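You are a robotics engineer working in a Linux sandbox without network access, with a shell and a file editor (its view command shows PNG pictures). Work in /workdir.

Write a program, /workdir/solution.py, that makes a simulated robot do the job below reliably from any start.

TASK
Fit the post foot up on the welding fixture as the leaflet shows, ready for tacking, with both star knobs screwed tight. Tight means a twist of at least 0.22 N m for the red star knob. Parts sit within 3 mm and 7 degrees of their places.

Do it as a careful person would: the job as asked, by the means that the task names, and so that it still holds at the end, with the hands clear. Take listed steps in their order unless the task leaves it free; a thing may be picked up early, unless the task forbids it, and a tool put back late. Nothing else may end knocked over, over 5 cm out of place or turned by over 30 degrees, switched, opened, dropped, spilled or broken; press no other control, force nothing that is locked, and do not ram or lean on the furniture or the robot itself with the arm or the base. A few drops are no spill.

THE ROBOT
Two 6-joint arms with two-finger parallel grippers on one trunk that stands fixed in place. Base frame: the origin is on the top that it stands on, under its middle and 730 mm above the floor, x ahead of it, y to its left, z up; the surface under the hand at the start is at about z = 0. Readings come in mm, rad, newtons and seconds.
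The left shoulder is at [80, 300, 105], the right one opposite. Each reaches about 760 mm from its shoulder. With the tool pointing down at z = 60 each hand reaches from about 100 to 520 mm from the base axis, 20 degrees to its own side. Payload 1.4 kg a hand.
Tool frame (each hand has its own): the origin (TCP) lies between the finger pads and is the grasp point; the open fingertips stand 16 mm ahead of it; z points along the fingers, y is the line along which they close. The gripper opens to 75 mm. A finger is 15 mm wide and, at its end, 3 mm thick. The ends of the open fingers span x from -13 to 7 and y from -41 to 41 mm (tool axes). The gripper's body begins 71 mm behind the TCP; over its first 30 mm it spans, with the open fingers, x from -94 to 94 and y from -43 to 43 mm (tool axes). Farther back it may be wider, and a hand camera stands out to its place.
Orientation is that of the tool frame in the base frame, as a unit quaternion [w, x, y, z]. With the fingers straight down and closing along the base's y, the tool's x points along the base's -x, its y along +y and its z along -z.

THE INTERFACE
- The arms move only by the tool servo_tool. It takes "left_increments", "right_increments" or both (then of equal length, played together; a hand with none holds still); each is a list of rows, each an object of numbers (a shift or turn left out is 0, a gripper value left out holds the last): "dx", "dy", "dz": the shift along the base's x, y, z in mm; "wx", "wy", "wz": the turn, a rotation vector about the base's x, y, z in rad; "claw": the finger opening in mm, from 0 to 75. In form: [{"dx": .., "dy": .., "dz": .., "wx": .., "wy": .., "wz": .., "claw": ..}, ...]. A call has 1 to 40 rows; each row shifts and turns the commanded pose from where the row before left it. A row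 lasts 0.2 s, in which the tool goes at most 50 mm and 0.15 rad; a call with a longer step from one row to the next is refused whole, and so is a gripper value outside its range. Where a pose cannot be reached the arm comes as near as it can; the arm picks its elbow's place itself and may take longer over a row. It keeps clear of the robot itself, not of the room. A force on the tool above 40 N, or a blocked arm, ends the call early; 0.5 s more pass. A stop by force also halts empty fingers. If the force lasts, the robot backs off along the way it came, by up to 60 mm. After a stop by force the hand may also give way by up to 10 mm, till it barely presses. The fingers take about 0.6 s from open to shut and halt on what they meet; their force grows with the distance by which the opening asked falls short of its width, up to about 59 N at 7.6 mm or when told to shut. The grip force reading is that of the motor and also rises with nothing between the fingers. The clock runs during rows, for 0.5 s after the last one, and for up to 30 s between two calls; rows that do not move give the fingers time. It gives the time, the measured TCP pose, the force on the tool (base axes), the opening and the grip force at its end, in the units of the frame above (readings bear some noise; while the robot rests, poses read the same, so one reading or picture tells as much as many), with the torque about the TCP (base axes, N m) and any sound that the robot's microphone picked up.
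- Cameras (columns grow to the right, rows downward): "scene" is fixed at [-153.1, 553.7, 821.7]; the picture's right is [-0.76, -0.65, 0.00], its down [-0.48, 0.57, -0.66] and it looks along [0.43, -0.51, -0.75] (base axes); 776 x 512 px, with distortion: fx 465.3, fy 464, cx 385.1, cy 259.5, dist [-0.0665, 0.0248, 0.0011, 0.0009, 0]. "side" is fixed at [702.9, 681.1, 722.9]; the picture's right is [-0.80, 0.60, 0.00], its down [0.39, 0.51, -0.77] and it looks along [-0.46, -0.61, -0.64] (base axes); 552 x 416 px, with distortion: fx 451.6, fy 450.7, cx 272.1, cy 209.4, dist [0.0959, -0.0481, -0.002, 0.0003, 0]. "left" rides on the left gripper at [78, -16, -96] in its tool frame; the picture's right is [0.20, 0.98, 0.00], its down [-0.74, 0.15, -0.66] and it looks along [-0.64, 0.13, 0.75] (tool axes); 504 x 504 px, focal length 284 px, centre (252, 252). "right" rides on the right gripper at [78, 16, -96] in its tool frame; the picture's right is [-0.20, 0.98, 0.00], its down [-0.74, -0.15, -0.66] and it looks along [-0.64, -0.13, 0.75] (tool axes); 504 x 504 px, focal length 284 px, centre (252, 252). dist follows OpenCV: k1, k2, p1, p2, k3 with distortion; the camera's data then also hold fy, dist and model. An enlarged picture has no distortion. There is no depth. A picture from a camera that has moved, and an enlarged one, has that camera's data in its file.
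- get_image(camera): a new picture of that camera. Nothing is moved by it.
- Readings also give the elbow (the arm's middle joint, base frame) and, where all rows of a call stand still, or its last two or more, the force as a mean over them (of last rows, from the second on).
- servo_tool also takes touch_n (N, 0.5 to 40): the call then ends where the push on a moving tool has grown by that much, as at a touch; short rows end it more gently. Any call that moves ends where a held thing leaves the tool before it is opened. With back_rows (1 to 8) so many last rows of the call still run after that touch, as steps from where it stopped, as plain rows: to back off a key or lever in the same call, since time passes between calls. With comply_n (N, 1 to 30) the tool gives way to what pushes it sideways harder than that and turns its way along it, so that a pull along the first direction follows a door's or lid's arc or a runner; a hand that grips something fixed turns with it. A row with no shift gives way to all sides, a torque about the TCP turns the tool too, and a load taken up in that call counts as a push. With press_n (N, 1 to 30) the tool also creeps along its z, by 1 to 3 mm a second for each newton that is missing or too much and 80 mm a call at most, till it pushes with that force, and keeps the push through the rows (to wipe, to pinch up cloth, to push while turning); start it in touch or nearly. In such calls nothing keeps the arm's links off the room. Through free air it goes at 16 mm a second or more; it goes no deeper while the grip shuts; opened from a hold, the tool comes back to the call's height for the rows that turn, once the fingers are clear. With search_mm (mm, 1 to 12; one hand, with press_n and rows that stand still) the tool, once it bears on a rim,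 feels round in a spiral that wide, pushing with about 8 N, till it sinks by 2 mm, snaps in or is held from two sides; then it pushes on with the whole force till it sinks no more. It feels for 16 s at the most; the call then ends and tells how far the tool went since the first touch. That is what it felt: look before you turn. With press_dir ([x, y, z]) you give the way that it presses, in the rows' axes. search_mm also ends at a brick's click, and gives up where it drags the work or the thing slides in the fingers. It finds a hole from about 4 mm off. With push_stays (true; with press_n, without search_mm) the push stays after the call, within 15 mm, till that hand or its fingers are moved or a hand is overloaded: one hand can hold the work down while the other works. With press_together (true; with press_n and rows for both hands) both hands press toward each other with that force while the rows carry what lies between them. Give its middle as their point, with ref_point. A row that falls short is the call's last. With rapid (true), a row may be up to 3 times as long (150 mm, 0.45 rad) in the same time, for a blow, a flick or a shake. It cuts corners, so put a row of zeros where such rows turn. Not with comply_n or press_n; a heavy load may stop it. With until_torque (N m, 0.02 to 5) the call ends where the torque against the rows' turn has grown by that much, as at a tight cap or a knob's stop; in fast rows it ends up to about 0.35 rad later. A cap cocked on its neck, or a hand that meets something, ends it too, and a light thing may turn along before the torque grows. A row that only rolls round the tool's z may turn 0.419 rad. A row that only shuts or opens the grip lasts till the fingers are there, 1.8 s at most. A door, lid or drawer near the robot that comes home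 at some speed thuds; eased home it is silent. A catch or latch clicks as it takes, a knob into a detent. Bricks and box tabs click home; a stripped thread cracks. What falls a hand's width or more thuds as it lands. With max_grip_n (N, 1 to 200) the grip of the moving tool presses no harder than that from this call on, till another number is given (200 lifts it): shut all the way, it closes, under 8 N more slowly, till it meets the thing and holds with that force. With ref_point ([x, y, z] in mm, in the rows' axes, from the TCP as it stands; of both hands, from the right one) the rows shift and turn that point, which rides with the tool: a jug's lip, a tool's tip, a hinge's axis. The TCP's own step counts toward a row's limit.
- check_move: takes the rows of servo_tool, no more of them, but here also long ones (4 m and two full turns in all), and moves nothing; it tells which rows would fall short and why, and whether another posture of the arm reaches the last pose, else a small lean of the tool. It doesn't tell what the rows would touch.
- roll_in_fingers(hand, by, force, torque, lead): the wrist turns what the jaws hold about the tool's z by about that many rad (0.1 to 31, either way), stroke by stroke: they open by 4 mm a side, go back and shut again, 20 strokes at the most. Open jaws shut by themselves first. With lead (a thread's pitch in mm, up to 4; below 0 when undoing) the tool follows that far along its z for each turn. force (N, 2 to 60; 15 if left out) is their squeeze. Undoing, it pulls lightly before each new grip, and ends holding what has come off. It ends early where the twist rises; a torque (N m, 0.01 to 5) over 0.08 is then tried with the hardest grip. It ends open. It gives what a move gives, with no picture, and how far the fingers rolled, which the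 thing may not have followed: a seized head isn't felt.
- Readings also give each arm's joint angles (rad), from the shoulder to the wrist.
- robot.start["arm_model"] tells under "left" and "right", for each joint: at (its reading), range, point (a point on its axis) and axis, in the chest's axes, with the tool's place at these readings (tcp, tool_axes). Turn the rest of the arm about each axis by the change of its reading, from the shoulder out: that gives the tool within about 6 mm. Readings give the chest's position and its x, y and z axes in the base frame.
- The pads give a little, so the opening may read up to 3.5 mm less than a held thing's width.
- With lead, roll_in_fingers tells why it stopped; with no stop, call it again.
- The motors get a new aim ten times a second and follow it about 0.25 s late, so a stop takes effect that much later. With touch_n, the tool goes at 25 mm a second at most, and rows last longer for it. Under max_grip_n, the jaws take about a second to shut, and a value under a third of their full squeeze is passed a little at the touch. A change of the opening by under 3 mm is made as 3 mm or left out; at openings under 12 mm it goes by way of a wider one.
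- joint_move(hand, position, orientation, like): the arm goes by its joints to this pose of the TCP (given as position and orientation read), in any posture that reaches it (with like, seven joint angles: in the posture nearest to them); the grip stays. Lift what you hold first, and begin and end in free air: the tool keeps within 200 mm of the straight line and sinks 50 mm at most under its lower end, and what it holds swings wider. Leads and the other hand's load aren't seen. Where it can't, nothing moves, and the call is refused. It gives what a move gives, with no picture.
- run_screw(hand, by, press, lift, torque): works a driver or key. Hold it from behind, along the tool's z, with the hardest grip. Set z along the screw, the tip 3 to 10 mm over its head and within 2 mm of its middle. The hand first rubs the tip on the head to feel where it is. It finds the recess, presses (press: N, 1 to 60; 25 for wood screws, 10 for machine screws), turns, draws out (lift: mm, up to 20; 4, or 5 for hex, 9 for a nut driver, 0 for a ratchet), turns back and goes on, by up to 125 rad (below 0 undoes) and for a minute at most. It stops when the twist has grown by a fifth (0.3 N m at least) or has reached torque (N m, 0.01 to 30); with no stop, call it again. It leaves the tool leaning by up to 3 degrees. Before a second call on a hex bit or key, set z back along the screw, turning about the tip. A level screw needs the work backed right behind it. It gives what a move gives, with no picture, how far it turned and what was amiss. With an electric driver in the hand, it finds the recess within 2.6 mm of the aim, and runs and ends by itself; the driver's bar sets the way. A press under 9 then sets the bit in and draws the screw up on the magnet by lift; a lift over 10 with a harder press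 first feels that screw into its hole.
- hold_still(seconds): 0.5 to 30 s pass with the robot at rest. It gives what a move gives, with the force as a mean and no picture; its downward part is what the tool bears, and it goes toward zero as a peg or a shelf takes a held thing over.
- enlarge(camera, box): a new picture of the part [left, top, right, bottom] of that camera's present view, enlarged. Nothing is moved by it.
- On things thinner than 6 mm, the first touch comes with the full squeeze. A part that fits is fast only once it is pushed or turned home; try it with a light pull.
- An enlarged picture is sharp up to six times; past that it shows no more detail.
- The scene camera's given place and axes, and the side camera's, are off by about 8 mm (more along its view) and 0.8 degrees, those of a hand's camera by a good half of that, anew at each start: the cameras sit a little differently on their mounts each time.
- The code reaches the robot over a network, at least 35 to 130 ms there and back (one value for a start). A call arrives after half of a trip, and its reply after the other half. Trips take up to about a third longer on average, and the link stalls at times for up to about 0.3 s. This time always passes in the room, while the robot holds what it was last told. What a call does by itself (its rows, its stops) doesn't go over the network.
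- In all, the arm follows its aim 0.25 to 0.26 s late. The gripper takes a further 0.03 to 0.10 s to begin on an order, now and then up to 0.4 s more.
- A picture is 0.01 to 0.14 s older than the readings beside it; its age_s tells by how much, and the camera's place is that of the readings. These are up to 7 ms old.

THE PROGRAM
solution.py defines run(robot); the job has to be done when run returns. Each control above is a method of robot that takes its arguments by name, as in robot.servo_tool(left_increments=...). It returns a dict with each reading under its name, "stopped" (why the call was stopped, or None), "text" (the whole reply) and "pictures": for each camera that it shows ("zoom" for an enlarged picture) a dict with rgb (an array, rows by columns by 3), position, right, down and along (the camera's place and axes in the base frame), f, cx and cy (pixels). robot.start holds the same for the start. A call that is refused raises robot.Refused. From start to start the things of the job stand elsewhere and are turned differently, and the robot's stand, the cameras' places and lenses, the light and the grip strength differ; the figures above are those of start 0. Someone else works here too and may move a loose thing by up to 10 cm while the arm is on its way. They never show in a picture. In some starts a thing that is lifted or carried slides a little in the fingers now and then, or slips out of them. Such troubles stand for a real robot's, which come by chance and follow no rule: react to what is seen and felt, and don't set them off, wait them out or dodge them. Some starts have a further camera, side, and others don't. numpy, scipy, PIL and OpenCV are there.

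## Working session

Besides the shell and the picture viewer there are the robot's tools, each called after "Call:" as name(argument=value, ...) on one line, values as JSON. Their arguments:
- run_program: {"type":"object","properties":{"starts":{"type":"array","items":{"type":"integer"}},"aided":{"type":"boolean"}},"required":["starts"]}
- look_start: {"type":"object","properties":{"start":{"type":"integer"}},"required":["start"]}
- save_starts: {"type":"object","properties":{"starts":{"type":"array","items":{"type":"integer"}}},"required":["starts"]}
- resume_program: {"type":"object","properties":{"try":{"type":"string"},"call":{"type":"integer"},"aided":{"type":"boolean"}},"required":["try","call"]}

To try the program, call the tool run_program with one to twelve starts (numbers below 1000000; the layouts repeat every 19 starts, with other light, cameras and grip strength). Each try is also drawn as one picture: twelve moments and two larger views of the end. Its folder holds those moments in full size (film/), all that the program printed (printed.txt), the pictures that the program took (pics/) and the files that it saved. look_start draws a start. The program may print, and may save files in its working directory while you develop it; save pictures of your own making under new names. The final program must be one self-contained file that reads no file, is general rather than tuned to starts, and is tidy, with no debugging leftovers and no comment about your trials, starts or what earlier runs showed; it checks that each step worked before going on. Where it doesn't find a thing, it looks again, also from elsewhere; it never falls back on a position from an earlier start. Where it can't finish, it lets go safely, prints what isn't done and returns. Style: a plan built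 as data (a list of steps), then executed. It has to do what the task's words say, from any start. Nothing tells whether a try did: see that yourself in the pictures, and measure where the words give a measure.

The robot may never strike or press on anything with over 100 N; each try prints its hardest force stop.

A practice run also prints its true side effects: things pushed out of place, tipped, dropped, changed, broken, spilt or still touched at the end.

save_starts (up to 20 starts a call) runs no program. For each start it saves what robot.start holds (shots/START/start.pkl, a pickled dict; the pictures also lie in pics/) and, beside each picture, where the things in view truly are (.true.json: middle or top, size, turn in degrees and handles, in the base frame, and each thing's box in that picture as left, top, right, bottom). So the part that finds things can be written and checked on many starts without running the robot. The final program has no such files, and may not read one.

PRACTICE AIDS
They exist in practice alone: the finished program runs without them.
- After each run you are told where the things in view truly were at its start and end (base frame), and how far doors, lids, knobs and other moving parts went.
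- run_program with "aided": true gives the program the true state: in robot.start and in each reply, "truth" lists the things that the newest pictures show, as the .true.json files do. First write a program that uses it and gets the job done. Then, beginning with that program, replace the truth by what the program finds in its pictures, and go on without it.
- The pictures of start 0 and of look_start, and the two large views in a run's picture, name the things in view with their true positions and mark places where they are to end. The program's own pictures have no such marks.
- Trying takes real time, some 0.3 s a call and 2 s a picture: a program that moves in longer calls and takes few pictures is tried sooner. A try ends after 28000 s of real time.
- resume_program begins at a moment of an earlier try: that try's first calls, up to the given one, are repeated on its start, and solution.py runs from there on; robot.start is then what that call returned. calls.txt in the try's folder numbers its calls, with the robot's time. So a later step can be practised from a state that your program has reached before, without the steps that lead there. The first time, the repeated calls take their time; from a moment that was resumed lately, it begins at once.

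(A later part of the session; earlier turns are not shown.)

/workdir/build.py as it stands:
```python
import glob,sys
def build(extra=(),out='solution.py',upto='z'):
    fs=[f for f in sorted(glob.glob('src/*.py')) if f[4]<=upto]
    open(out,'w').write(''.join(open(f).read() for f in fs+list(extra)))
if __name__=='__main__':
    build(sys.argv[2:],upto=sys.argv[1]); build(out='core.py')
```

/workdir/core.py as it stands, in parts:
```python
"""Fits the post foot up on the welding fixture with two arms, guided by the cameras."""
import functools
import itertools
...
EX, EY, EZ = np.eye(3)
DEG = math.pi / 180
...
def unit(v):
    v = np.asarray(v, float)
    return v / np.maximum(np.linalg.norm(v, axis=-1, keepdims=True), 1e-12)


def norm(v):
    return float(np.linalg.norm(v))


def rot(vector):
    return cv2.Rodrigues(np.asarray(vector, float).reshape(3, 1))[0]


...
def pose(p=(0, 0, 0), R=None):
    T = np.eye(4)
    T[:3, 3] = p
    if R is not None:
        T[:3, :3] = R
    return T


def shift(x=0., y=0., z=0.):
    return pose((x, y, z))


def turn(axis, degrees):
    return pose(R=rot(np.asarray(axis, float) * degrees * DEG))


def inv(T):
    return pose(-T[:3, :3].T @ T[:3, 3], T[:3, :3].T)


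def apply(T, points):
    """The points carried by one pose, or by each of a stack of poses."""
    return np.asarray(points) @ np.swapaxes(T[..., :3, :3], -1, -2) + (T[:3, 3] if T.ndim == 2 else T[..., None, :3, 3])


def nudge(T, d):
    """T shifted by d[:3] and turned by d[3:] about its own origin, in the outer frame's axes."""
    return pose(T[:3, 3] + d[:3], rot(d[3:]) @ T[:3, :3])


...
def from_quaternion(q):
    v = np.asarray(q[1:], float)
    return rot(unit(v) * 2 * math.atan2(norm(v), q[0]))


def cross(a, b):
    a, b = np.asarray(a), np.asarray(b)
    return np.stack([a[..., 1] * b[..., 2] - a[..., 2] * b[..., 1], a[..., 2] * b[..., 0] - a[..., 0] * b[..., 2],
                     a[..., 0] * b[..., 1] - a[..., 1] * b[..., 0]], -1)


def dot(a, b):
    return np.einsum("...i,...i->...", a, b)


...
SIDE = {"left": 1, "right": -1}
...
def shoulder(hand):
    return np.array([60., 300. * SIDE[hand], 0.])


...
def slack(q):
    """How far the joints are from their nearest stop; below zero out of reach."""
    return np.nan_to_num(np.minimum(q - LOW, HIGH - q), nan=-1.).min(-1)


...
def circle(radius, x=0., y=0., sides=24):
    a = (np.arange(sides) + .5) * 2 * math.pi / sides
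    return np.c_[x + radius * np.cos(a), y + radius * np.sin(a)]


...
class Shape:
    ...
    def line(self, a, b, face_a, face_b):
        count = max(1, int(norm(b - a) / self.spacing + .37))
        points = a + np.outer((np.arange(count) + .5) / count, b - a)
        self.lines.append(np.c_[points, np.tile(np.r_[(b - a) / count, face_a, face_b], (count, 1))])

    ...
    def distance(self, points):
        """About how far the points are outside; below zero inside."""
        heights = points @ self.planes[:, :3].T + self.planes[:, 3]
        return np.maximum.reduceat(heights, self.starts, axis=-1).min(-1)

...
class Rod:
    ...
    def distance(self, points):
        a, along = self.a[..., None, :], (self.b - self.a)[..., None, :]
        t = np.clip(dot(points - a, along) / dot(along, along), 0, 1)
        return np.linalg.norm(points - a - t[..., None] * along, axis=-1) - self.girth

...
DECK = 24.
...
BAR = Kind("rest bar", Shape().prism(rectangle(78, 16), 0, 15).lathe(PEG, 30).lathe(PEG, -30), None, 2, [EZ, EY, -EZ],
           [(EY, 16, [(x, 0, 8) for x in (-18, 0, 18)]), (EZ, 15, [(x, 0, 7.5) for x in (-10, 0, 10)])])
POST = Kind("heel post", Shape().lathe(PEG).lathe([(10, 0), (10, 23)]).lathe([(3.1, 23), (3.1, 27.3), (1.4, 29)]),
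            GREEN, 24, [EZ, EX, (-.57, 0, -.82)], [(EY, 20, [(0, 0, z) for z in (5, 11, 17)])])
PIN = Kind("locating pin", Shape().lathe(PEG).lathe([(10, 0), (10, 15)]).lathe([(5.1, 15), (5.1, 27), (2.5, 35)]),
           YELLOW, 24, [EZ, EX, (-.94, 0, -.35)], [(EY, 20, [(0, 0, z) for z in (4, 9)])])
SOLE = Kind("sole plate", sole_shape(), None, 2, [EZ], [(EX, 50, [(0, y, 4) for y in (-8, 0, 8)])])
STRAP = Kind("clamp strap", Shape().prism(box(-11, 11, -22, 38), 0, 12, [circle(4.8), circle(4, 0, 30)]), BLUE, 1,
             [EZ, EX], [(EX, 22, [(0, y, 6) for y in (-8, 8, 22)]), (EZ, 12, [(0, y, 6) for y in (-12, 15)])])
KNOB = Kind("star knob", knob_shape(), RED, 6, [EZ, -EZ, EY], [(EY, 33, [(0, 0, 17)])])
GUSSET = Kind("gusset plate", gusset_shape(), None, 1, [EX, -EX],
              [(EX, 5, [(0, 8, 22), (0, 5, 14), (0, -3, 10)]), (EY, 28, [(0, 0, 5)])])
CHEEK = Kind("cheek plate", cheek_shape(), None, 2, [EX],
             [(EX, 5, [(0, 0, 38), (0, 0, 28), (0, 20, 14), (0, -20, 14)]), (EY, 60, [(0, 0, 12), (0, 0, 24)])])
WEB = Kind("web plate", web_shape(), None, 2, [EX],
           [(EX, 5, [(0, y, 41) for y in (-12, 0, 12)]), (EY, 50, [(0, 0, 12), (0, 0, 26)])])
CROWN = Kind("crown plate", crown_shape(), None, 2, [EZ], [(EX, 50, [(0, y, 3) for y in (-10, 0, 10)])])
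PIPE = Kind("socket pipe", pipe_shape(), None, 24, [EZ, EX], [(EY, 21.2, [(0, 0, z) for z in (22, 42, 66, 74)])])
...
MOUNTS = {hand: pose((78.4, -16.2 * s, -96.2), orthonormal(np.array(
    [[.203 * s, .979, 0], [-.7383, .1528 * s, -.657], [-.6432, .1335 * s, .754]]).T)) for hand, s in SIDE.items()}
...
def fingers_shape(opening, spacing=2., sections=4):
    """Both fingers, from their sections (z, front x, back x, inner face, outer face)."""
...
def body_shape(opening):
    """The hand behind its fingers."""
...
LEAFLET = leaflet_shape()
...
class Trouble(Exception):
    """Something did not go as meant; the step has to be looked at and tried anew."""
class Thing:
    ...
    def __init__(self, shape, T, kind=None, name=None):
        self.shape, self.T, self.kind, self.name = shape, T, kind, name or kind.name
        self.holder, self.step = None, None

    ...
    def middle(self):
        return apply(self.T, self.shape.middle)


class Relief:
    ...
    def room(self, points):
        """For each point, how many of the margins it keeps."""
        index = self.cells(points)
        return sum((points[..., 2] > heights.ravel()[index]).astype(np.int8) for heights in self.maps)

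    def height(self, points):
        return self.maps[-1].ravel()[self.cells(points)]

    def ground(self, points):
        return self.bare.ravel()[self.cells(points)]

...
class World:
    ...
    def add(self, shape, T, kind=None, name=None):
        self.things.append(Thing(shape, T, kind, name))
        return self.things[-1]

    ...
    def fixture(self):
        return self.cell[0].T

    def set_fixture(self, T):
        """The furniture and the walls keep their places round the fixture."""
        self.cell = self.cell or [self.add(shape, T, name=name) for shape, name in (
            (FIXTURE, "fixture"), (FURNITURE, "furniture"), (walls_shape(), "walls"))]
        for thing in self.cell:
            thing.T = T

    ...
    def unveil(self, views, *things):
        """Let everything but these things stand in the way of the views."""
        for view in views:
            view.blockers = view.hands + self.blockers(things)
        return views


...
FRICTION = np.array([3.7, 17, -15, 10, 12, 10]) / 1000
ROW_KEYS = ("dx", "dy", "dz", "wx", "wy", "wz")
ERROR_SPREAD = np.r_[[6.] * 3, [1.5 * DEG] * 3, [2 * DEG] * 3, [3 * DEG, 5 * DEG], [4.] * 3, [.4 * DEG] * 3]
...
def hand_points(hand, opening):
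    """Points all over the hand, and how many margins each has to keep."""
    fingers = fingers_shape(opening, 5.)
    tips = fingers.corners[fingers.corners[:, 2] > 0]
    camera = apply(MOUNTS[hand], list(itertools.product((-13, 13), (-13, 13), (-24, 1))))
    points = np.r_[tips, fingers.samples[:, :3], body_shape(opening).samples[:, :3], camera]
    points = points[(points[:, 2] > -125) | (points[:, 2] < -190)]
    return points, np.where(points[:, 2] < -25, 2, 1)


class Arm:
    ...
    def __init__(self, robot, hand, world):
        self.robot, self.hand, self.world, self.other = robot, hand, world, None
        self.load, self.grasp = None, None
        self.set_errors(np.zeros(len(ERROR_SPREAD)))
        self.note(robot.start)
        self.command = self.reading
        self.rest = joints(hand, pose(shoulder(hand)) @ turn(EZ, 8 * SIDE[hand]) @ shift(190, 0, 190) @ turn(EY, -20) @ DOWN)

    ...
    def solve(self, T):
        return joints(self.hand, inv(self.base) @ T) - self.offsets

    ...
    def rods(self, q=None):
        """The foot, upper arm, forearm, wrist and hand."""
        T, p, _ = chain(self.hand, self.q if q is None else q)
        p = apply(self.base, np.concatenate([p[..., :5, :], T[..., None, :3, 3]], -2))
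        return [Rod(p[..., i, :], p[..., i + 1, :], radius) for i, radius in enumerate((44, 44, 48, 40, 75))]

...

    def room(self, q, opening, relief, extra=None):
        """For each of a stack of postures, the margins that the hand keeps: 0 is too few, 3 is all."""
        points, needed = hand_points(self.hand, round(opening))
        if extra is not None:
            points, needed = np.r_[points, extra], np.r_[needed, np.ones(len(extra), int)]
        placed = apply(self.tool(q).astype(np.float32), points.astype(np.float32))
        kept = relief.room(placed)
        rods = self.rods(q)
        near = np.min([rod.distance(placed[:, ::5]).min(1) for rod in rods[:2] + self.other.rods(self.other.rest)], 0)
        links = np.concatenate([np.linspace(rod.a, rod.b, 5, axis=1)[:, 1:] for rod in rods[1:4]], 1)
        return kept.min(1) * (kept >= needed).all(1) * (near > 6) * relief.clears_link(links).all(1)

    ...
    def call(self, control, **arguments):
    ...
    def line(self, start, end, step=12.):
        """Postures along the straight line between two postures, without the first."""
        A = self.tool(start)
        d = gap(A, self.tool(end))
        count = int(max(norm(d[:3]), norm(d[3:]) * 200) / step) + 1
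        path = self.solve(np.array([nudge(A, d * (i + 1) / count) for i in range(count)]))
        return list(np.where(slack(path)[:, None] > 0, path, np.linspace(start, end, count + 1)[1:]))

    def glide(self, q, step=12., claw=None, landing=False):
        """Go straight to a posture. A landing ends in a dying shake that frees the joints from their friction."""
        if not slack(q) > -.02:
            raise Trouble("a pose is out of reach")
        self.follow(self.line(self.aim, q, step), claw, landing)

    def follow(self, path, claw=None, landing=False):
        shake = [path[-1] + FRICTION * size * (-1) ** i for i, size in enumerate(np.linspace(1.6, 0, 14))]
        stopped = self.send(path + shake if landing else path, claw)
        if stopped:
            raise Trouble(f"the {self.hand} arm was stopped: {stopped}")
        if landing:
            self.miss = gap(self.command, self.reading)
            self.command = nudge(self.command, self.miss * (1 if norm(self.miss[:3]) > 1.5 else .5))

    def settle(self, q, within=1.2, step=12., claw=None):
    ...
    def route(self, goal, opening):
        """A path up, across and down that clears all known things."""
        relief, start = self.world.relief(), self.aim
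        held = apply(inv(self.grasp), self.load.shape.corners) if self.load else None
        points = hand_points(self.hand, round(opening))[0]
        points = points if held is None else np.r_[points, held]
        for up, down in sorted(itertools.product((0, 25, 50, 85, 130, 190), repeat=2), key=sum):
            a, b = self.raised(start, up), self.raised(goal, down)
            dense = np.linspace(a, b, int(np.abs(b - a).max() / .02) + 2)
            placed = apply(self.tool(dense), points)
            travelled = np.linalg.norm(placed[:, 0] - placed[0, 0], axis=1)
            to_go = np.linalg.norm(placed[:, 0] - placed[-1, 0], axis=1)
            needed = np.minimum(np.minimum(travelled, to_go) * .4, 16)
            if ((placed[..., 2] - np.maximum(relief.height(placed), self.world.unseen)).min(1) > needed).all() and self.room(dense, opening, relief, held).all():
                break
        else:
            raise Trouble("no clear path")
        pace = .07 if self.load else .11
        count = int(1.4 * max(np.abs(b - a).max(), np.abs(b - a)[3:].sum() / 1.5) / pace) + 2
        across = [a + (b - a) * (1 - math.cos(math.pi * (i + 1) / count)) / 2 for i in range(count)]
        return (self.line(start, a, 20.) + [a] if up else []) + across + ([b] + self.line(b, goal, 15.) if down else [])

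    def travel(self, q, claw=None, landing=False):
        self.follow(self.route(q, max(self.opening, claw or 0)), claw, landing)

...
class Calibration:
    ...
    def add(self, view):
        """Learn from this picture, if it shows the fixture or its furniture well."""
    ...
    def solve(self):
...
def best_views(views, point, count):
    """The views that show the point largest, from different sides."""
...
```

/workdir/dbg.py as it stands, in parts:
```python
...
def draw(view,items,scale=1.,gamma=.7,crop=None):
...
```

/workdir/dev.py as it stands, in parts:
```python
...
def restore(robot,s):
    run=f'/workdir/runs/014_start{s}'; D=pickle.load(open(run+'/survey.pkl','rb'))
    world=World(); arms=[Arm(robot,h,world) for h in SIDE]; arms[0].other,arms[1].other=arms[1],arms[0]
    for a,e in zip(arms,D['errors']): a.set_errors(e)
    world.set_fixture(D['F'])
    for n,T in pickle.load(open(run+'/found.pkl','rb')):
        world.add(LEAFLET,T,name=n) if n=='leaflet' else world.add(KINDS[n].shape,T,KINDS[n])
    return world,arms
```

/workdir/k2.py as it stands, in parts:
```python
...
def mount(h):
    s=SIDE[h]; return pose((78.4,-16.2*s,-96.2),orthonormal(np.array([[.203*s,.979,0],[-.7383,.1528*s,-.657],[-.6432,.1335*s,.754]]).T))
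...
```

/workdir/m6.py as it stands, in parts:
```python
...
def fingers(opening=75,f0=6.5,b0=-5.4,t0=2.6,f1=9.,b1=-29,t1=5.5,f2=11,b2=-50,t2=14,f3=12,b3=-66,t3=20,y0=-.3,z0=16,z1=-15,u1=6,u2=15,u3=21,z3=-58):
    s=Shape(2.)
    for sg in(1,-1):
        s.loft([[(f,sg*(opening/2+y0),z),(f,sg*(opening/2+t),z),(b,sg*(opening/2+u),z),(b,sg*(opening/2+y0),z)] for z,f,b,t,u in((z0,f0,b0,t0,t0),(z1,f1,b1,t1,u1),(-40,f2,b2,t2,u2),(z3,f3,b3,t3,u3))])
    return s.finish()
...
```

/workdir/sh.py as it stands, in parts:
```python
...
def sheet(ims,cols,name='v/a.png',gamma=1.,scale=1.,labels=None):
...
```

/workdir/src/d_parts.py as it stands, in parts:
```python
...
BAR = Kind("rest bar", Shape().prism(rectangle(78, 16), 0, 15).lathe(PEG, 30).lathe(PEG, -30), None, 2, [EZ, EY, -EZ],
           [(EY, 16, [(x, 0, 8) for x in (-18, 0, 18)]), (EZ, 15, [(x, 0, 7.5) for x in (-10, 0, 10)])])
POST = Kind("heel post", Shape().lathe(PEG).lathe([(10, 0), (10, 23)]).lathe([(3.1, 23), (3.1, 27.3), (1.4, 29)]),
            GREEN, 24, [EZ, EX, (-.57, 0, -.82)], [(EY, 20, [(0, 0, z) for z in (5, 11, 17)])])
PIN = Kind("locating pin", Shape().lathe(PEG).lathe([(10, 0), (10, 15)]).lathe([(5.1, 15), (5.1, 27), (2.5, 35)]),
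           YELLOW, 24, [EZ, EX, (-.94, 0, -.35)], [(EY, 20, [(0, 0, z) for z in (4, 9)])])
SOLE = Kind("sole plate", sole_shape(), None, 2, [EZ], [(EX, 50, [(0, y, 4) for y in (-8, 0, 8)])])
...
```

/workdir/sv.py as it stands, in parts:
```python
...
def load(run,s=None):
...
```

Call:
resume_program(try="014_start0", call=96, aided=true)

```text
start 0: the program ran to its end; ended at 1028 s after 226 calls; force stops 0; side effects: none; picture: runs/016_start0/film.png
truly, at the start (base frame, mm): slotted sole plate middle [420.0, -320.0, 18.0], turned -90.0 degrees; crown plate middle [420.0, -460.0, 17.0], turned -90.0 degrees; socket pipe middle [402.0, -62.0, 43.0], turned -85.0 degrees; rest bar middle [190.0, 440.0, 14.0], turned -87.0 degrees; locating pin middle [576.0, 173.0, 24.0], turned -176.0 degrees; heel post middle [397.0, 32.0, 21.0], turned 91.0 degrees; clamp strap middle [485.0, 299.0, 6.0], turned -63.0 degrees; gusset plate middle [272.0, -479.0, 31.0], turned -90.0 degrees; cheek plate middle [272.0, -330.0, 40.0], turned -90.0 degrees; web plate middle [272.0, -408.0, 36.0], turned -90.0 degrees; rest bar middle [99.0, 24.0, 14.0], turned 115.0 degrees; locating pin middle [150.0, 321.0, 24.0], turned 100.0 degrees; heel post middle [364.0, 427.0, 21.0], turned 104.0 degrees; clamp strap middle [163.0, 111.0, 6.0], turned -154.0 degrees; gusset plate middle [328.0, -479.0, 31.0], turned -90.0 degrees; cheek plate middle [328.0, -330.0, 40.0], turned -90.0 degrees
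truly, at the end (base frame, mm): slotted sole plate middle [420.0, -320.0, 18.0], turned -90.0 degrees; crown plate middle [420.0, -460.0, 17.0], turned -90.0 degrees; socket pipe middle [402.0, -62.0, 43.0], turned -85.0 degrees; rest bar middle [190.0, 440.0, 14.0], turned -87.0 degrees; locating pin middle [576.0, 173.0, 24.0], turned -176.0 degrees; heel post middle [397.0, 32.0, 21.0], turned 91.0 degrees; clamp strap middle [485.0, 299.0, 6.0], turned -63.0 degrees; gusset plate middle [272.0, -479.0, 31.0], turned -90.0 degrees; cheek plate middle [272.0, -330.0, 40.0], turned -90.0 degrees; web plate middle [272.0, -408.0, 36.0], turned -90.0 degrees; rest bar middle [99.0, 24.0, 14.0], turned 115.0 degrees; locating pin middle [150.0, 321.0, 24.0], turned 100.0 degrees; heel post middle [364.0, 427.0, 21.0], turned 104.0 degrees; clamp strap middle [163.0, 111.0, 6.0], turned -154.0 degrees; gusset plate middle [328.0, -479.0, 31.0], turned -90.0 degrees; cheek plate middle [328.0, -330.0, 40.0], turned -90.0 degrees
left 25 -6 cam z 15.62 kin z 15.77 zrow [ 0.353  0.02  -0.936] 0.82 [ 0.3 -2.5  4.4]
left ff 0 rms xyz [0.6 1.1 6.3] joint lead [  0.3  -9.7 -13.5 -14.9   0.8   0.8] [1.3 7.2 4.7 4.2 1.7 2.9]
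left ff 0.8 rms xyz [1.3 1.  1.5] joint lead [ 0.5 -2.  -0.  -6.2 -0.6 -0.9] [1.2 5.1 5.2 4.4 1.9 2. ]
left ff 1.1 rms xyz [2.1 1.9 2.1] joint lead [ 1.5  1.3  4.1 -6.   1.4  1.9] [1.9 3.7 5.  5.1 2.3 2.1]
right 0 -6 cam z 15.11 kin z 14.65 zrow [-0.013 -0.001 -1.   ] 0.8 [-0.3  0.3  5.2]
right 25 -6 cam z 16.25 kin z 15.66 zrow [-0.437 -0.003 -0.899] 0.74 [-4.5 -0.9 10.3]
right ff 0 rms xyz [1.2 0.8 5. ] joint lead [ -0.2  -6.4 -14.7 -19.1  -0.2  -0.9] [1.9 6.4 3.8 4.  4.  3.3]
right ff 0.8 rms xyz [2.4 0.9 1.1] joint lead [  0.8  -0.2  -1.2 -11.3   0.2   0.8] [1.2 3.1 4.4 3.7 2.3 2.6]
right ff 1.1 rms xyz [3.4 1.3 1.5] joint lead [  1.8   1.2   2.7 -10.9   1.   -0.6] [1.7 5.  3.7 5.5 2.5 4. ]
```

```bash
cd /workdir && python3 - <<'EOF'
import re
def sub(f,a,b):
    s=open(f).read(); assert a in s,(f,a); open(f,'w').write(s.replace(a,b,1))
sub('src/a_math.py','import functools','import collections\nimport functools')
sub('src/d_parts.py','[(EX, 5, [(0, y, 41) for y in (-12, 0, 12)]), (EY, 50','[(EX, 5, [(0, 0, 52), (0, 0, 46), (0, -14, 41), (0, 14, 41)]), (EY, 50')
sub('src/g_arm.py','''    points = np.r_[tips, fingers.samples[:, :3], body_shape(opening).samples[:, :3], camera]
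    points = points[(points[:, 2] > -125) | (points[:, 2] < -190)]
''','''    bracket = np.linspace((4, 0, -108), apply(MOUNTS[hand], (0, 0, -18)), 5)
    belly = list(itertools.product((-76, -56, -36, -16), (-24, 0, 24), (-66,)))
    points = np.r_[tips, fingers.samples[:, :3], body_shape(opening).samples[:, :3], belly, camera, bracket]
    points = points[(points[:, 2] > -125) | (points[:, 2] < -190)]
''')
sub('src/g_arm.py','self.load, self.grasp = None, None','self.load = self.grasp = self.meant = self.width = None')
sub('src/g_arm.py','''    def room(self, q, opening, relief, extra=None):
        """For each of a stack of postures, the margins that the hand keeps: 0 is too few, 3 is all."""''',
'''    def room(self, q, opening, relief, extra=None, others=None):
        """For each of a stack of postures, the margins that the hand keeps: 0 is too few, 3 is all.
        The other arm is at rest unless its rods are given."""''')
sub('src/g_arm.py','''for rod in rods[:2] + self.other.rods(self.other.rest)], 0)''','''for rod in rods[:2] + (others or self.other.rods(self.other.rest))], 0)''')
sub('src/g_arm.py','''    def glide(self, q, step=12., claw=None, landing=False):
        """Go straight to a posture. A landing ends in a dying shake that frees the joints from their friction."""
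        if not slack(q) > -.02:
            raise Trouble("a pose is out of reach")
        self.follow(self.line(self.aim, q, step), claw, landing)

    def follow(self, path, claw=None, landing=False):
''','''    def glide(self, q, step=12., claw=None, landing=False, free=True):
        """Go straight to a posture."""
        if not slack(q) > -.02:
            raise Trouble("a pose is out of reach")
        self.follow(self.line(self.aim, q, step), claw, landing, free)

    def follow(self, path, claw=None, landing=False, free=True):
        """A landing ends in a dying shake that frees the joints from their friction.
        What a free hand is then still off is its sag, for which later moves allow."""
''')
sub('src/g_arm.py','''            self.command = nudge(self.command, self.miss * (1 if norm(self.miss[:3]) > 1.5 else .5))
''','''            self.command = nudge(self.command, self.miss * free * (1 if norm(self.miss[:3]) > 1.5 else .5))

    def set_claw(self, opening):
        """Work the fingers alone; 0 shuts them on what is between them."""
        self.call("servo_tool", **{self.hand + "_increments": [{"claw": float(min(opening, 75))}, {}]}, max_grip_n=GRIP)
''')
sub('src/g_arm.py','ROW_KEYS =','GRIP = 40\nROW_KEYS =')
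sub('src/g_arm.py','''            if ((placed[..., 2] - np.maximum(relief.height(placed), self.world.unseen)).min(1) > needed).all() and self.room(dense, opening, relief, held).all():
                break''','''            above = (placed[..., 2] - np.maximum(relief.height(placed), self.world.unseen)).min(1)
            if (above > needed).all() and self.room(dense, opening, relief, held, self.other.rods(self.other.aim)).all():
                break''')
sub('src/g_arm.py','''        self.follow(self.route(q, max(self.opening, claw or 0)), claw, landing)''','''        if not slack(q) > -.02:
            raise Trouble("a pose is out of reach")
        self.follow(self.route(q, max(self.opening, claw or 0)), claw, landing)''')
EOF
cat > src/j_plan.py <<'EOF'


# ---------------------------------------------------------------- choosing grasps and moves

PAD = np.array([(x, 0, z) for z in range(-11, 14, 2) for x in range(5, -12, -2) if x > -6.5 - (14 - z) * .85], float)
GAP, LIFT, BACK_OFF = 5., 22., 85.
PARKING_COST, PASSING_COST = 4., 9.
Move = collections.namedtuple("Move", "cost action arm tool width taker", defaults=[None])


def hand_distance(hand, opening, points):
    """How far points in the tool's frame are from the hand."""
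    camera = np.linalg.norm(points - apply(MOUNTS[hand], (0, 0, -12)), axis=-1) - 24
    return np.min([fingers_shape(round(opening)).distance(points), body_shape(round(opening)).distance(points), camera], 0)


@functools.lru_cache(None)
def grasps(kind):
    """The ways to hold a part: tool poses in its frame, the widths gripped, and costs that rise as the pads bear less."""
    table = []
    for axis, width, points in kind.grips:
        sides = (1,) if len(kind.symmetries) > 1 and not axis[2] else (1, -1)
        for point, side, angle, depth in itertools.product(points, sides, range(0, 360, 10), (13, 10, 6, 1)):
            z = rot(axis * angle * DEG) @ (EX if axis[2] else -EZ)
            G = pose(point - depth * z, np.array([cross(axis * side, z), axis * side, z]).T)
            bearing = PAD[np.all([kind.shape.distance(apply(G, PAD + EY * s * (width / 2 - 1.2))) < 0 for s in (1, -1)], 0)]
            if len(bearing) >= 9 and hand_distance("left", width + 2 * GAP, apply(inv(G), kind.skin[::3])).min() > 3:
                leverage = norm(apply(G, bearing.mean(0)) - kind.shape.middle)
                table.append((G, width, 14 / len(bearing) + 2 / bearing.std(0).max() + leverage / 60))
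    return tuple(np.array(column) for column in zip(*table))


def strain(*postures):
    """The cost of postures by their nearness to the joints' stops."""
    margin = np.min([slack(q) for q in postures], 0)
    return np.where(margin > .045, .08 / (np.abs(margin) + .02), np.inf)


class Holds:
    """Ways for one arm to hold a part, each with the cost of its moves so far and the tool's pose in the first."""

    def __init__(self, arm, kind, G, width, cost, first=None):
        keep = np.isfinite(cost)
        self.arm, self.kind, self.G, self.width, self.cost = arm, kind, G[keep], width[keep], cost[keep]
        self.first, self.least = None if first is None else first[keep], cost.min(initial=np.inf)

    def dearer(self, extra, first=None):
        return Holds(self.arm, self.kind, self.G, self.width, self.cost + extra, self.first if first is None else first)

    def through(self, T, rise, relief, watched=False):
        """Those of them with which the part can be at the pose T, and that much above it."""
        arm, tools = self.arm, T @ self.kind.symmetries[:, None] @ self.G
        q = arm.solve(tools)
        tilt = np.arccos(np.clip(-tools[..., 2, 2], -1, 1))
        costs = np.where(tilt < 1.75, strain(q, arm.solve(shift(z=rise) @ tools)) + tilt ** 2, np.inf)
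        costs += (5 if watched else 1.5) * np.maximum(.55 + tools[..., 2, :3] @ arm.mount[:3, 2], 0)
        for width in np.unique(self.width):
            chosen = np.isfinite(costs) & (self.width == width)
            if chosen.any():
                costs[chosen] += np.array([np.inf, 1.2, .3, 0])[arm.room(q[chosen], width + 2 * GAP, relief)]
        best, each = costs.argmin(0), np.arange(len(self.G))
        return self.dearer(costs[best, each], tools[best, each] if self.first is None else None)

    def move(self, action, extra=0.):
        if not len(self.G):
            return Move(np.inf, action, self.arm, None, None)
        best = self.cost.argmin()
        return Move(self.least + extra, action, self.arm, self.first[best], self.width[best])


def parkings(kind, world, relief):
    """Free places between the arms to put a part down, with the depth to which it goes in."""
    F, places = world.fixture, []
    if kind in (BAR, POST, PIN):
        spots = [shift(x, y) @ turn(EZ, yaw) for y in range(-150, 151, 30) for x, yaw in
                 (((-60, 90), (60, 90), (-30, 0)) if kind is BAR else ((-60, 0), (60, 0)))]
        spots = [(F @ T, 12., DECK) for T in spots if np.abs(apply(T, kind.shape.corners)[:, 1]).max() < 165]
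    else:
        rests = kind.rests[:2 if kind is GUSSET else 1]
        spots = [(shift(x, y) @ turn(EZ, yaw) @ rest, 0., 0.) for x in range(130, 470, 35) for y in range(-120, 121, 40)
                 for rest in rests for yaw in range(0, 360 // (len(kind.symmetries) if rest[2, 2] > .9 else 1), 45)]
    for T, depth, level in sorted(spots, key=lambda spot: max(norm(spot[0][:3, 3] - shoulder(hand)) for hand in SIDE)):
        outline = (apply(T, kind.skin)[:, None] + np.c_[circle(6, sides=4), np.zeros(4)]).reshape(-1, 3)
        if relief.height(outline).max() < level + 6 and len(places) < (8 if kind.round else 32):
            places.append((T, depth))
    return places


MEETINGS = np.array([pose((x, 0, z), from_quaternion(q)) for x, z in ((250, 230), (330, 230), (290, 290))
                     for q in unit(np.random.default_rng(2).normal(size=(1200, 4)))])


def hands_apart(giver, A, giver_width, taker, B, taker_width):
    """How far two hands at the poses A and B stay from each other as they come and go."""
    least = np.inf
    for out_a, out_b in ((0, 0), (0, 18), (18, 0), (0, 45), (45, 0)):
        relative = inv(A @ shift(z=-out_a)) @ B @ shift(z=-out_b)
        for one, width, two, width_two, T in ((giver, giver_width, taker, taker_width, relative),
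                                              (taker, taker_width, giver, giver_width, inv(relative))):
            points = apply(T, hand_points(two.hand, round(width_two + GAP))[0][::2])
            least = min(least, hand_distance(one.hand, width + GAP, points).min() - GAP / 2)
            if least < 2:
                return least
    return least


def passing(givers, takers, relief, action):
    """The best way to pass the part in the air from one of the givers' holds to one of the takers'."""
    giver, taker, kind = givers.arm, takers.arm, givers.kind
    best, dice = Move(np.inf, action, giver, None, None), np.random.default_rng(3)
    if not len(givers.G) or not len(takers.G):
        return best
    a, b, s = (dice.integers(len(table), size=6000) for table in (givers.G, takers.G, kind.symmetries))
    a, b, s = np.unique([a, b, s], axis=1)
    A, B = givers.G[a], kind.symmetries[s] @ takers.G[b]
    costs = givers.cost[a] + takers.cost[b] + PASSING_COST
    pads = np.linalg.norm(apply(A, [(0, 0, 8)]) - apply(B, [(0, 0, 8)]), axis=2)[:, 0]
    awkward = 2 * np.maximum(dot(A[:, :3, 2], B[:, :3, 2]) + .3, 0) + np.maximum(24 - pads, 0) / 4
    tried, places = 0, MEETINGS @ pose(-kind.shape.middle)
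    for i in np.argsort(costs + awkward + dice.uniform(0, 1, len(a)))[:1200]:
        widths = givers.width[a[i]], takers.width[b[i]]
        apart = hands_apart(giver, A[i], widths[0], taker, B[i], widths[1])
        if apart < 2:
            continue
        hands = (giver, places @ A[i], widths[0]), (taker, places @ B[i], widths[1])
        postures = [(arm.solve(tools), arm.solve(tools @ shift(z=-BACK_OFF))) for arm, tools, _ in hands]
        total = costs[i] + 6 / min(apart, 12) + sum(strain(*pair) for pair in postures)
        total += sum(1.5 * np.maximum(tools[:, :3, 2] @ [0, SIDE[arm.hand], .7] + .6, 0) for arm, tools, _ in hands)
        for m in np.argsort(total)[:3]:
            if total[m] < best.cost and all(arm.room(np.array([q[m] for q in own]), width + 2 * GAP, relief,
                                                     others=arm.other.rods(others[0][m])[:4]).min() == 3
                                            for (arm, _, width), own, others in zip(hands, postures, postures[::-1])):
                tool = hands[0][1][m] if givers.first is None else givers.first[a[i]]
                best = Move(total[m], action, giver, tool, widths[0], (B[i], widths[1]))
        tried += 1
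        if tried > 60:
            break
    return best


def next_move(arms, world, thing, goal, depth, straight):
    """The first move on the cheapest way to get a part to its goal: at once, by putting it down for a new
    grasp, or by passing it from hand to hand. A straight grasp at the goal is one along the part's axis."""
    kind, holder, relief = thing.kind, thing.holder, world.relief(thing)
    every = [Holds(arm, kind, *grasps(kind)) for arm in arms]

    def finishing(holds):
        slanted = holds.G[:, 2, 2] > -.995
        return holds.dearer(np.where(slanted & straight, np.inf, 0)).through(goal, depth + 8, relief, True)

    def cheapest(moves):
        return min(moves, key=lambda move: move.cost)

    def action(name):
        return name if holder else "pick"

    if holder:
        starts = [Holds(holder, kind, holder.meant[None], np.array([holder.width]), np.zeros(1))]
    else:
        starts = [holds.through(thing.T, max(LIFT, thing.depth + 6), relief) for holds in every]
    best = cheapest(finishing(holds).move(action("seat")) for holds in starts)
    if best.cost < min(holds.least for holds in starts) + PARKING_COST + 2:
        return best
    ends, stops = [finishing(holds) for holds in every], []
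    for T, sunk_in in parkings(kind, world, relief):
        arrive = cheapest(holds.through(T, sunk_in + 8, relief, True).move(action("park")) for holds in starts)
        leave = min(holds.through(T, LIFT, relief).least for holds in ends)
        stops.append((arrive._replace(taker=(T, sunk_in)), leave, T, sunk_in))
        best = cheapest([best, stops[-1][0]._replace(cost=arrive.cost + leave + PARKING_COST)])
    if best.cost < min(holds.least for holds in starts) + min(holds.least for holds in ends) + PASSING_COST:
        return best
    best = cheapest([best] + [passing(givers, takers, relief, action("hand_over"))
                              for givers in starts for takers in ends if takers.arm is not givers.arm])
    if np.isfinite(best.cost):
        return best
    for _, leave, T, sunk_in in sorted(stops, key=lambda stop: stop[1])[:2]:
        for givers in starts:
            takers = every[arms.index(givers.arm.other)].through(T, sunk_in + 8, relief, True).dearer(leave + PARKING_COST)
            best = cheapest([best, passing(givers, takers, relief, action("hand_over"))])
    for arrive, _, T, _ in sorted(stops, key=lambda stop: stop[0].cost)[:4]:
        for holds, takers in zip(every, ends[::-1]):
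            onward = passing(holds.through(T, LIFT, relief), takers, relief, "pick")
            best = cheapest([best, arrive._replace(cost=arrive.cost + PARKING_COST + onward.cost)])
    return best
EOF
sed -i 's/self.holder, self.step = None, None/self.holder, self.step, self.depth = None, None, 0./' src/f_world.py
cat > src/k_steps.py <<'EOF'


# ---------------------------------------------------------------- the plan

class Step:
    """A part's place on the fixture, how far it slides down into it, the kinds of parts that guide it there,
    how closely it has to be aimed, and the twist to which it is screwed."""

    def __init__(self, kind, x, y, z, yaw=0, depth=12., guides=(), aim=.6, twist=0.):
        self.kind, self.place = kind, shift(x, y, z) @ turn(EZ, yaw)
        self.depth, self.guides, self.aim, self.twist = depth, guides, aim, twist
        self.name = f"the {kind.name} at ({x}, {y})"


PLAN = [
    Step(BAR, 0, 30, 0), Step(BAR, 0, -30, 0),
    Step(POST, 0, 120, 0), Step(POST, 0, -120, 0),
    Step(PIN, 0, 60, 0), Step(PIN, 0, -60, 0),
    Step(SOLE, 0, 0, 15, depth=20., aim=1.),
    Step(STRAP, 0, 90, 23, depth=20.), Step(STRAP, 0, -90, 23, yaw=180, depth=20.),
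    Step(KNOB, 0, 90, 35, depth=8., twist=.36), Step(KNOB, 0, -90, 35, depth=8., twist=.36),
    Step(GUSSET, 0, 35, 23, yaw=180, depth=7., guides=(SOLE,), aim=.35), Step(GUSSET, 0, -35, 23, depth=7., guides=(SOLE,), aim=.35),
    Step(CHEEK, 15, 0, 23, depth=7., guides=(SOLE,), aim=.35), Step(CHEEK, -15, 0, 23, depth=7., guides=(SOLE,), aim=.35),
    Step(WEB, 0, 17, 23, yaw=90, depth=50., guides=(CHEEK,)), Step(WEB, 0, -17, 23, yaw=90, depth=50., guides=(CHEEK,)),
    Step(CROWN, 0, 0, 73, depth=9., guides=(WEB,), aim=.35),
    Step(PIPE, 0, 0, 23, depth=56., guides=(CROWN,)),
]
EOF
cat > p1.py <<'EOF'
from sv import *
import core,time
KINDS={k.name:k for k in (BAR,POST,PIN,SOLE,STRAP,KNOB,GUSSET,CHEEK,WEB,CROWN,PIPE)}
def setup(s):
    run=f'runs/014_start{s}'; D,V,w,arms=load(run); w.set_fixture(D['F'])
    for n,T in pickle.load(open(run+'/found.pkl','rb')):
        w.add(LEAFLET,T,name=n) if n=='leaflet' else w.add(KINDS[n].shape,T,KINDS[n])
    return w,arms
def tilt(T): return int(np.degrees(np.arccos(np.clip(-T[2,2],-1,1)))*np.sign(-T[2,0]+1e-9))
def play(w,arms,th,step):
    goal=w.fixture@step.place; out=''
    for k in range(8):
        m=next_move(arms,w,th,goal,step.depth,bool(step.twist))
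        if not np.isfinite(m.cost): th.holder=None; th.T=goal; return out+' NONE'
        a=m.arm; out+=f' {m.action[:4]}{a.hand[0].upper()}{tilt(m.tool)}'+(f'({m.cost:.1f})' if k==0 else '')
        if m.action=='pick': th.holder=a; a.meant=inv(th.T)@m.tool; a.width=m.width
        elif m.action=='hand_over': th.holder=a.other; a.other.meant,a.other.width=m.taker
        else:
            th.T=m.tool@inv(a.meant); th.holder=None
            if m.action=='seat': return out
    return out+' LOOP'
if __name__=='__main__':
    t=time.time(); print({k.name:len(grasps(k)[0]) for k in KINDS.values()},round(time.time()-t,1))
    for s in eval(sys.argv[1]):
        w,arms=setup(s); t=time.time(); res=[]
        for step in PLAN:
            c=[th for th in w.things if th.kind is step.kind and not th.step]
            th=max(c,key=lambda th:(th.middle[1] if step.place[1,3]>0 else -th.middle[1]))
            res.append(step.kind.name.replace(' plate','').split()[-1]+play(w,arms,th,step)); th.step=step
        print(s,round(time.time()-t),'|'.join(res))
EOF
python3 build.py z && OMP_NUM_THREADS=1 python3 p1.py "[0,3,9]"
```

```text
{'rest bar': 773, 'heel post': 432, 'locating pin': 287, 'sole plate': 354, 'clamp strap': 1440, 'star knob': 144, 'gusset plate': 1084, 'cheek plate': 864, 'web plate': 864, 'crown plate': 432, 'socket pipe': 560} 1.5
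0 2 bar pickL13(1.6) seatL9|bar pickL-10(1.7) seatL-9|post pickL11(1.3) seatL9|post pickR9(1.8) seatR10|pin pickL1(2.3) seatL0|pin pickL-39(5.1) seatL-39|sole pickR0(1.2) seatR0|strap pickL-2(3.4) seatL0|strap pickR9(1.7) seatR9|knob pickL3(2.1) seatL0|knob pickR1(2.1) seatR0|gusset pickR9(1.0) seatR10|gusset pickR-9(1.9) seatR-9|cheek pickR9(1.2) seatR10|cheek pickR9(1.2) seatR9|web pickR9(1.3) seatR9|web pickR10(1.3) seatR10|crown pickR10(1.8) seatR10|pipe pickR20(2.3) seatR20
3 2 bar pickL6(1.3) seatL0|bar pickL-2(1.3) seatL0|post pickL-10(1.5) seatL-10|post pickL11(1.3) seatL10|pin pickL2(1.9) seatL0|pin pickL1(1.8) seatL0|sole pickL9(1.3) seatL9|strap pickL-10(2.3) seatL0|strap pickL8(1.9) seatL10|knob pickL-3(1.3) seatL0|knob pickL3(1.5) seatL0|gusset NONE|gusset pickR20(1.7) seatR20|cheek pickL9(1.2) seatL9|cheek pickL10(1.2) seatL10|web pickL-10(1.7) seatL-10|web pickL0(1.7) seatL0|crown pickR29(3.6) seatR30|pipe pickL9(2.0) seatL10
9 5 bar NONE|bar pickR-1(1.4) seatR0|post pickR10(1.3) seatR10|post pickR1(1.3) seatR0|pin pickL20(2.6) seatL19|pin pickR0(1.9) seatR0|sole pickR0(1.2) seatR0|strap pickL0(7.7) parkL0 pickR10 seatR10|strap pickL9(8.2) parkL10 pickR10 seatR10|knob pickR3(1.4) seatR0|knob pickR3(1.3) seatR0|gusset pickR9(1.0) seatR10|gusset pickR0(1.2) seatR0|cheek pickR9(1.1) seatR10|cheek pickR9(1.1) seatR10|web pickR11(1.3) seatR9|web pickR11(1.3) seatR10|crown pickR10(1.7) seatR10|pipe pickR10(2.0) seatR10
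```

```bash
cd /workdir && cat > p2.py <<'EOF'
from p1 import *
s,k,idx=int(sys.argv[1]),KINDS[sys.argv[2]],int(sys.argv[3])
w,arms=setup(s); step=PLAN[idx]
c=[th for th in w.things if th.kind is step.kind]; th=max(c,key=lambda th:(th.middle[1] if step.place[1,3]>0 else -th.middle[1]))
print(th.T.round(2)); relief=w.relief(th); every=[Holds(a,k,*grasps(k)) for a in arms]
starts=[h.through(th.T,22,relief) for h in every]; ends=[h.through(w.fixture@step.place,step.depth+8,relief,True) for h in every]
print([len(h.G) for h in starts],[len(h.G) for h in ends])
old=core.hands_apart; log=[]
def ha(*a): r=old(*a); log.append(r); return r
core.hands_apart=ha
for g in starts:
    for t in ends:
        if g.arm is not t.arm:
            log.clear(); t0=time.time(); m=passing(g,t,relief,'pick'); print(g.arm.hand,m.cost,len(log),(np.array(log)>2).sum(),np.sort(log)[-5:],time.time()-t0)
EOF
OMP_NUM_THREADS=1 python3 p2.py 9 "rest bar" 0; OMP_NUM_THREADS=1 python3 p2.py 3 "gusset plate" 11
```

```text
[[ -0.11  -0.99   0.05 396.99]
 [ -0.99   0.11   0.03 142.58]
 [ -0.03  -0.05  -1.    16.28]
 [  0.     0.     0.     1.  ]]
[0, 0] [25, 46]
left inf 0 0 [] 0.00012946128845214844
right inf 0 0 [] 3.0279159545898438e-05
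[[   1.     -0.02    0.    216.1 ]
 [   0.02    1.     -0.   -226.71]
 [  -0.      0.      1.     17.31]
 [   0.      0.      0.      1.  ]]
[0, 122] [219, 24]
left inf 0 0 [] 0.00016760826110839844
right inf 1200 0 [-1.93556976 -1.33957527 -1.18303298 -0.1059704   0.63558068] 0.1755669116973877
```

```bash
cd /workdir && cat > ed.py <<'EOF'
def sub(f,a,b):
    s=open(f).read(); assert s.count(a)>=1,(f,a); open(f,'w').write(s.replace(a,b,1))
EOF
python3 - <<'EOF'
from ed import sub
sub('src/d_parts.py','''[(EY, 16, [(x, 0, 8) for x in (-18, 0, 18)]), (EZ, 15, [(x, 0, 7.5) for x in (-10, 0, 10)])])''',
'''[(EY, 16, [(x, 0, 8) for x in (-18, 0, 18)]), (EZ, 15, [(x, 0, 7.5) for x in (-12, 0, 12)]),
            (EY, 8.2, [(x, 0, -6) for x in (-30, 30)])])''')
sub('src/d_parts.py','''[(EY, 20, [(0, 0, z) for z in (5, 11, 17)])])''','''[(EY, 20, [(0, 0, z) for z in (4, 11, 18)])])''')
sub('src/d_parts.py','''[(EY, 20, [(0, 0, z) for z in (4, 9)])])''','''[(EY, 20, [(0, 0, z) for z in (3, 9)]), (EY, 10.2, [(0, 0, 23)])])''')
sub('src/j_plan.py','''def parkings(kind, world, relief):
    """Free places between the arms to put a part down, with the depth to which it goes in."""
    F, places = world.fixture, []
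''','''def parkings(kind, world, relief):
    """Free places between the arms to put a part down, with the depth to which it goes in."""
    F = world.fixture
    slots = [(F @ step.place, step.depth) for step in PLAN if step.kind is kind and kind in (GUSSET, CHEEK, WEB)]
    places = [(T, depth) for T, depth in slots if relief.ground(T[:3, 3]) < T[2, 3] + 2]
''')
EOF
python3 build.py z && OMP_NUM_THREADS=1 python3 p1.py "[3,5,7,8,9,10,11,13,15,16,17]" | python3 -c "
import sys,re
for l in sys.stdin:
    if l[0]=='{': print(l.strip()); continue
    p=l.strip().split('|'); h=p[0].split(' ',2); p[0]=h[2]
    print(h[0],h[1]+'s',' | '.join(x for x in p if len(x.split())!=3 or float(re.search(r'\((.*?)\)',x).group(1))>3.5))
"
```

```text
{'rest bar': 779, 'heel post': 431, 'locating pin': 291, 'sole plate': 354, 'clamp strap': 1440, 'star knob': 144, 'gusset plate': 1084, 'cheek plate': 864, 'web plate': 864, 'crown plate': 432, 'socket pipe': 560} 1.5
3 2s gusset pickR20(6.9) parkR19 pickL0 seatL0 | crown pickR29(3.6) seatR30
5 3s strap pickL2(7.9) parkL10 pickR0 seatR0 | knob pickL27(15.0) handL88 seatR0
7 4s strap NONE | knob pickR8(7.0) parkR9 pickR0 seatR0
8 6s bar NONE | bar pickL0(12.9) handL-55 seatR10 | strap pickL10(7.7) parkL10 pickR10 seatR10
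9 5s bar pickL18(14.0) handL-84 seatR-10 | strap pickL0(7.7) parkL0 pickR10 seatR10 | strap pickL9(8.2) parkL10 pickR10 seatR10
10 8s bar pickL15(13.9) handL60 seatR-10 | knob NONE | gusset pickR20(6.9) parkR19 pickL0 seatL0 | crown pickR29(3.8) seatR29 | pipe NONE
11 4s pin pickL8(14.5) handL57 seatR0 | strap pickL-29(10.5) parkL-29 pickR10 seatR10
13 2s post pickL41(6.1) seatL-50 | strap pickL29(4.7) seatL30
15 7s bar NONE | post pickL19(15.8) handL65 seatR19 | pin pickL50(5.4) seatL-40 | strap pickL10(8.0) parkL10 pickL10 seatL10
16 2s gusset pickR10(6.6) parkR10 pickL0 seatL0
17 3s bar pickL19(13.9) handL71 seatR-40 | gusset pickR20(7.1) parkR20 pickL0 seatL0 | crown pickR29(4.9) seatR30
```

```bash
cd /workdir && cat > p3.py <<'EOF'
from p1 import *
ims=[]
for s,name,idx in eval(sys.argv[1]):
    w,arms=setup(s); step=PLAN[idx]; k=step.kind
    D,V,_,_=load(f'runs/014_start{s}')
    for th in [th for th in w.things if th.kind is k]:
        relief=w.relief(th); st=[Holds(a,k,*grasps(k)).through(th.T,22,relief) for a in arms]
        print(s,name,apply(inv(w.fixture),th.middle).round(),th.middle.round(),th.T[:3,2].round(2),[len(h.G) for h in st])
        if sum(len(h.G) for h in st)<int(sys.argv[2]):
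            for v in best_views(w.unveil(V[:-6],th),th.middle,2):
                ims.append(draw(v,[(k.shape,th.T)],3,crop=330))
sheet(ims,4)
EOF
OMP_NUM_THREADS=1 python3 p3.py "[(7,'strap',7),(8,'bar',0),(10,'knob',9),(17,'bar',0)]" 25
```

```text
7 strap [170. 412. -20.] [469. 453.   4.] [-0.01 -0.02  1.  ] [16, 0]
7 strap [170.  91. -21.] [473. 132.   3.] [-0.02 -0.01  1.  ] [0, 0]
8 bar [250. 335. -10.] [556. 264.  14.] [ 0.11 -0.    0.99] [0, 0]
8 bar [141. 208. -17.] [445. 138.   7.] [0.99 0.14 0.02] [68, 4]
10 knob [197. 148. -13.] [498. 328.  11.] [0.   0.07 1.  ] [32, 0]
10 knob [ 94. -74. -14.] [393. 107.  10.] [ 0.05 -0.05  1.  ] [0, 0]
17 bar [183. 151. -12.] [498. 333.  12.] [-0.    0.02  1.  ] [52, 0]
17 bar [ 69. 212. -18.] [385. 395.   6.] [ 0.96 -0.27  0.05] [44, 0]
```

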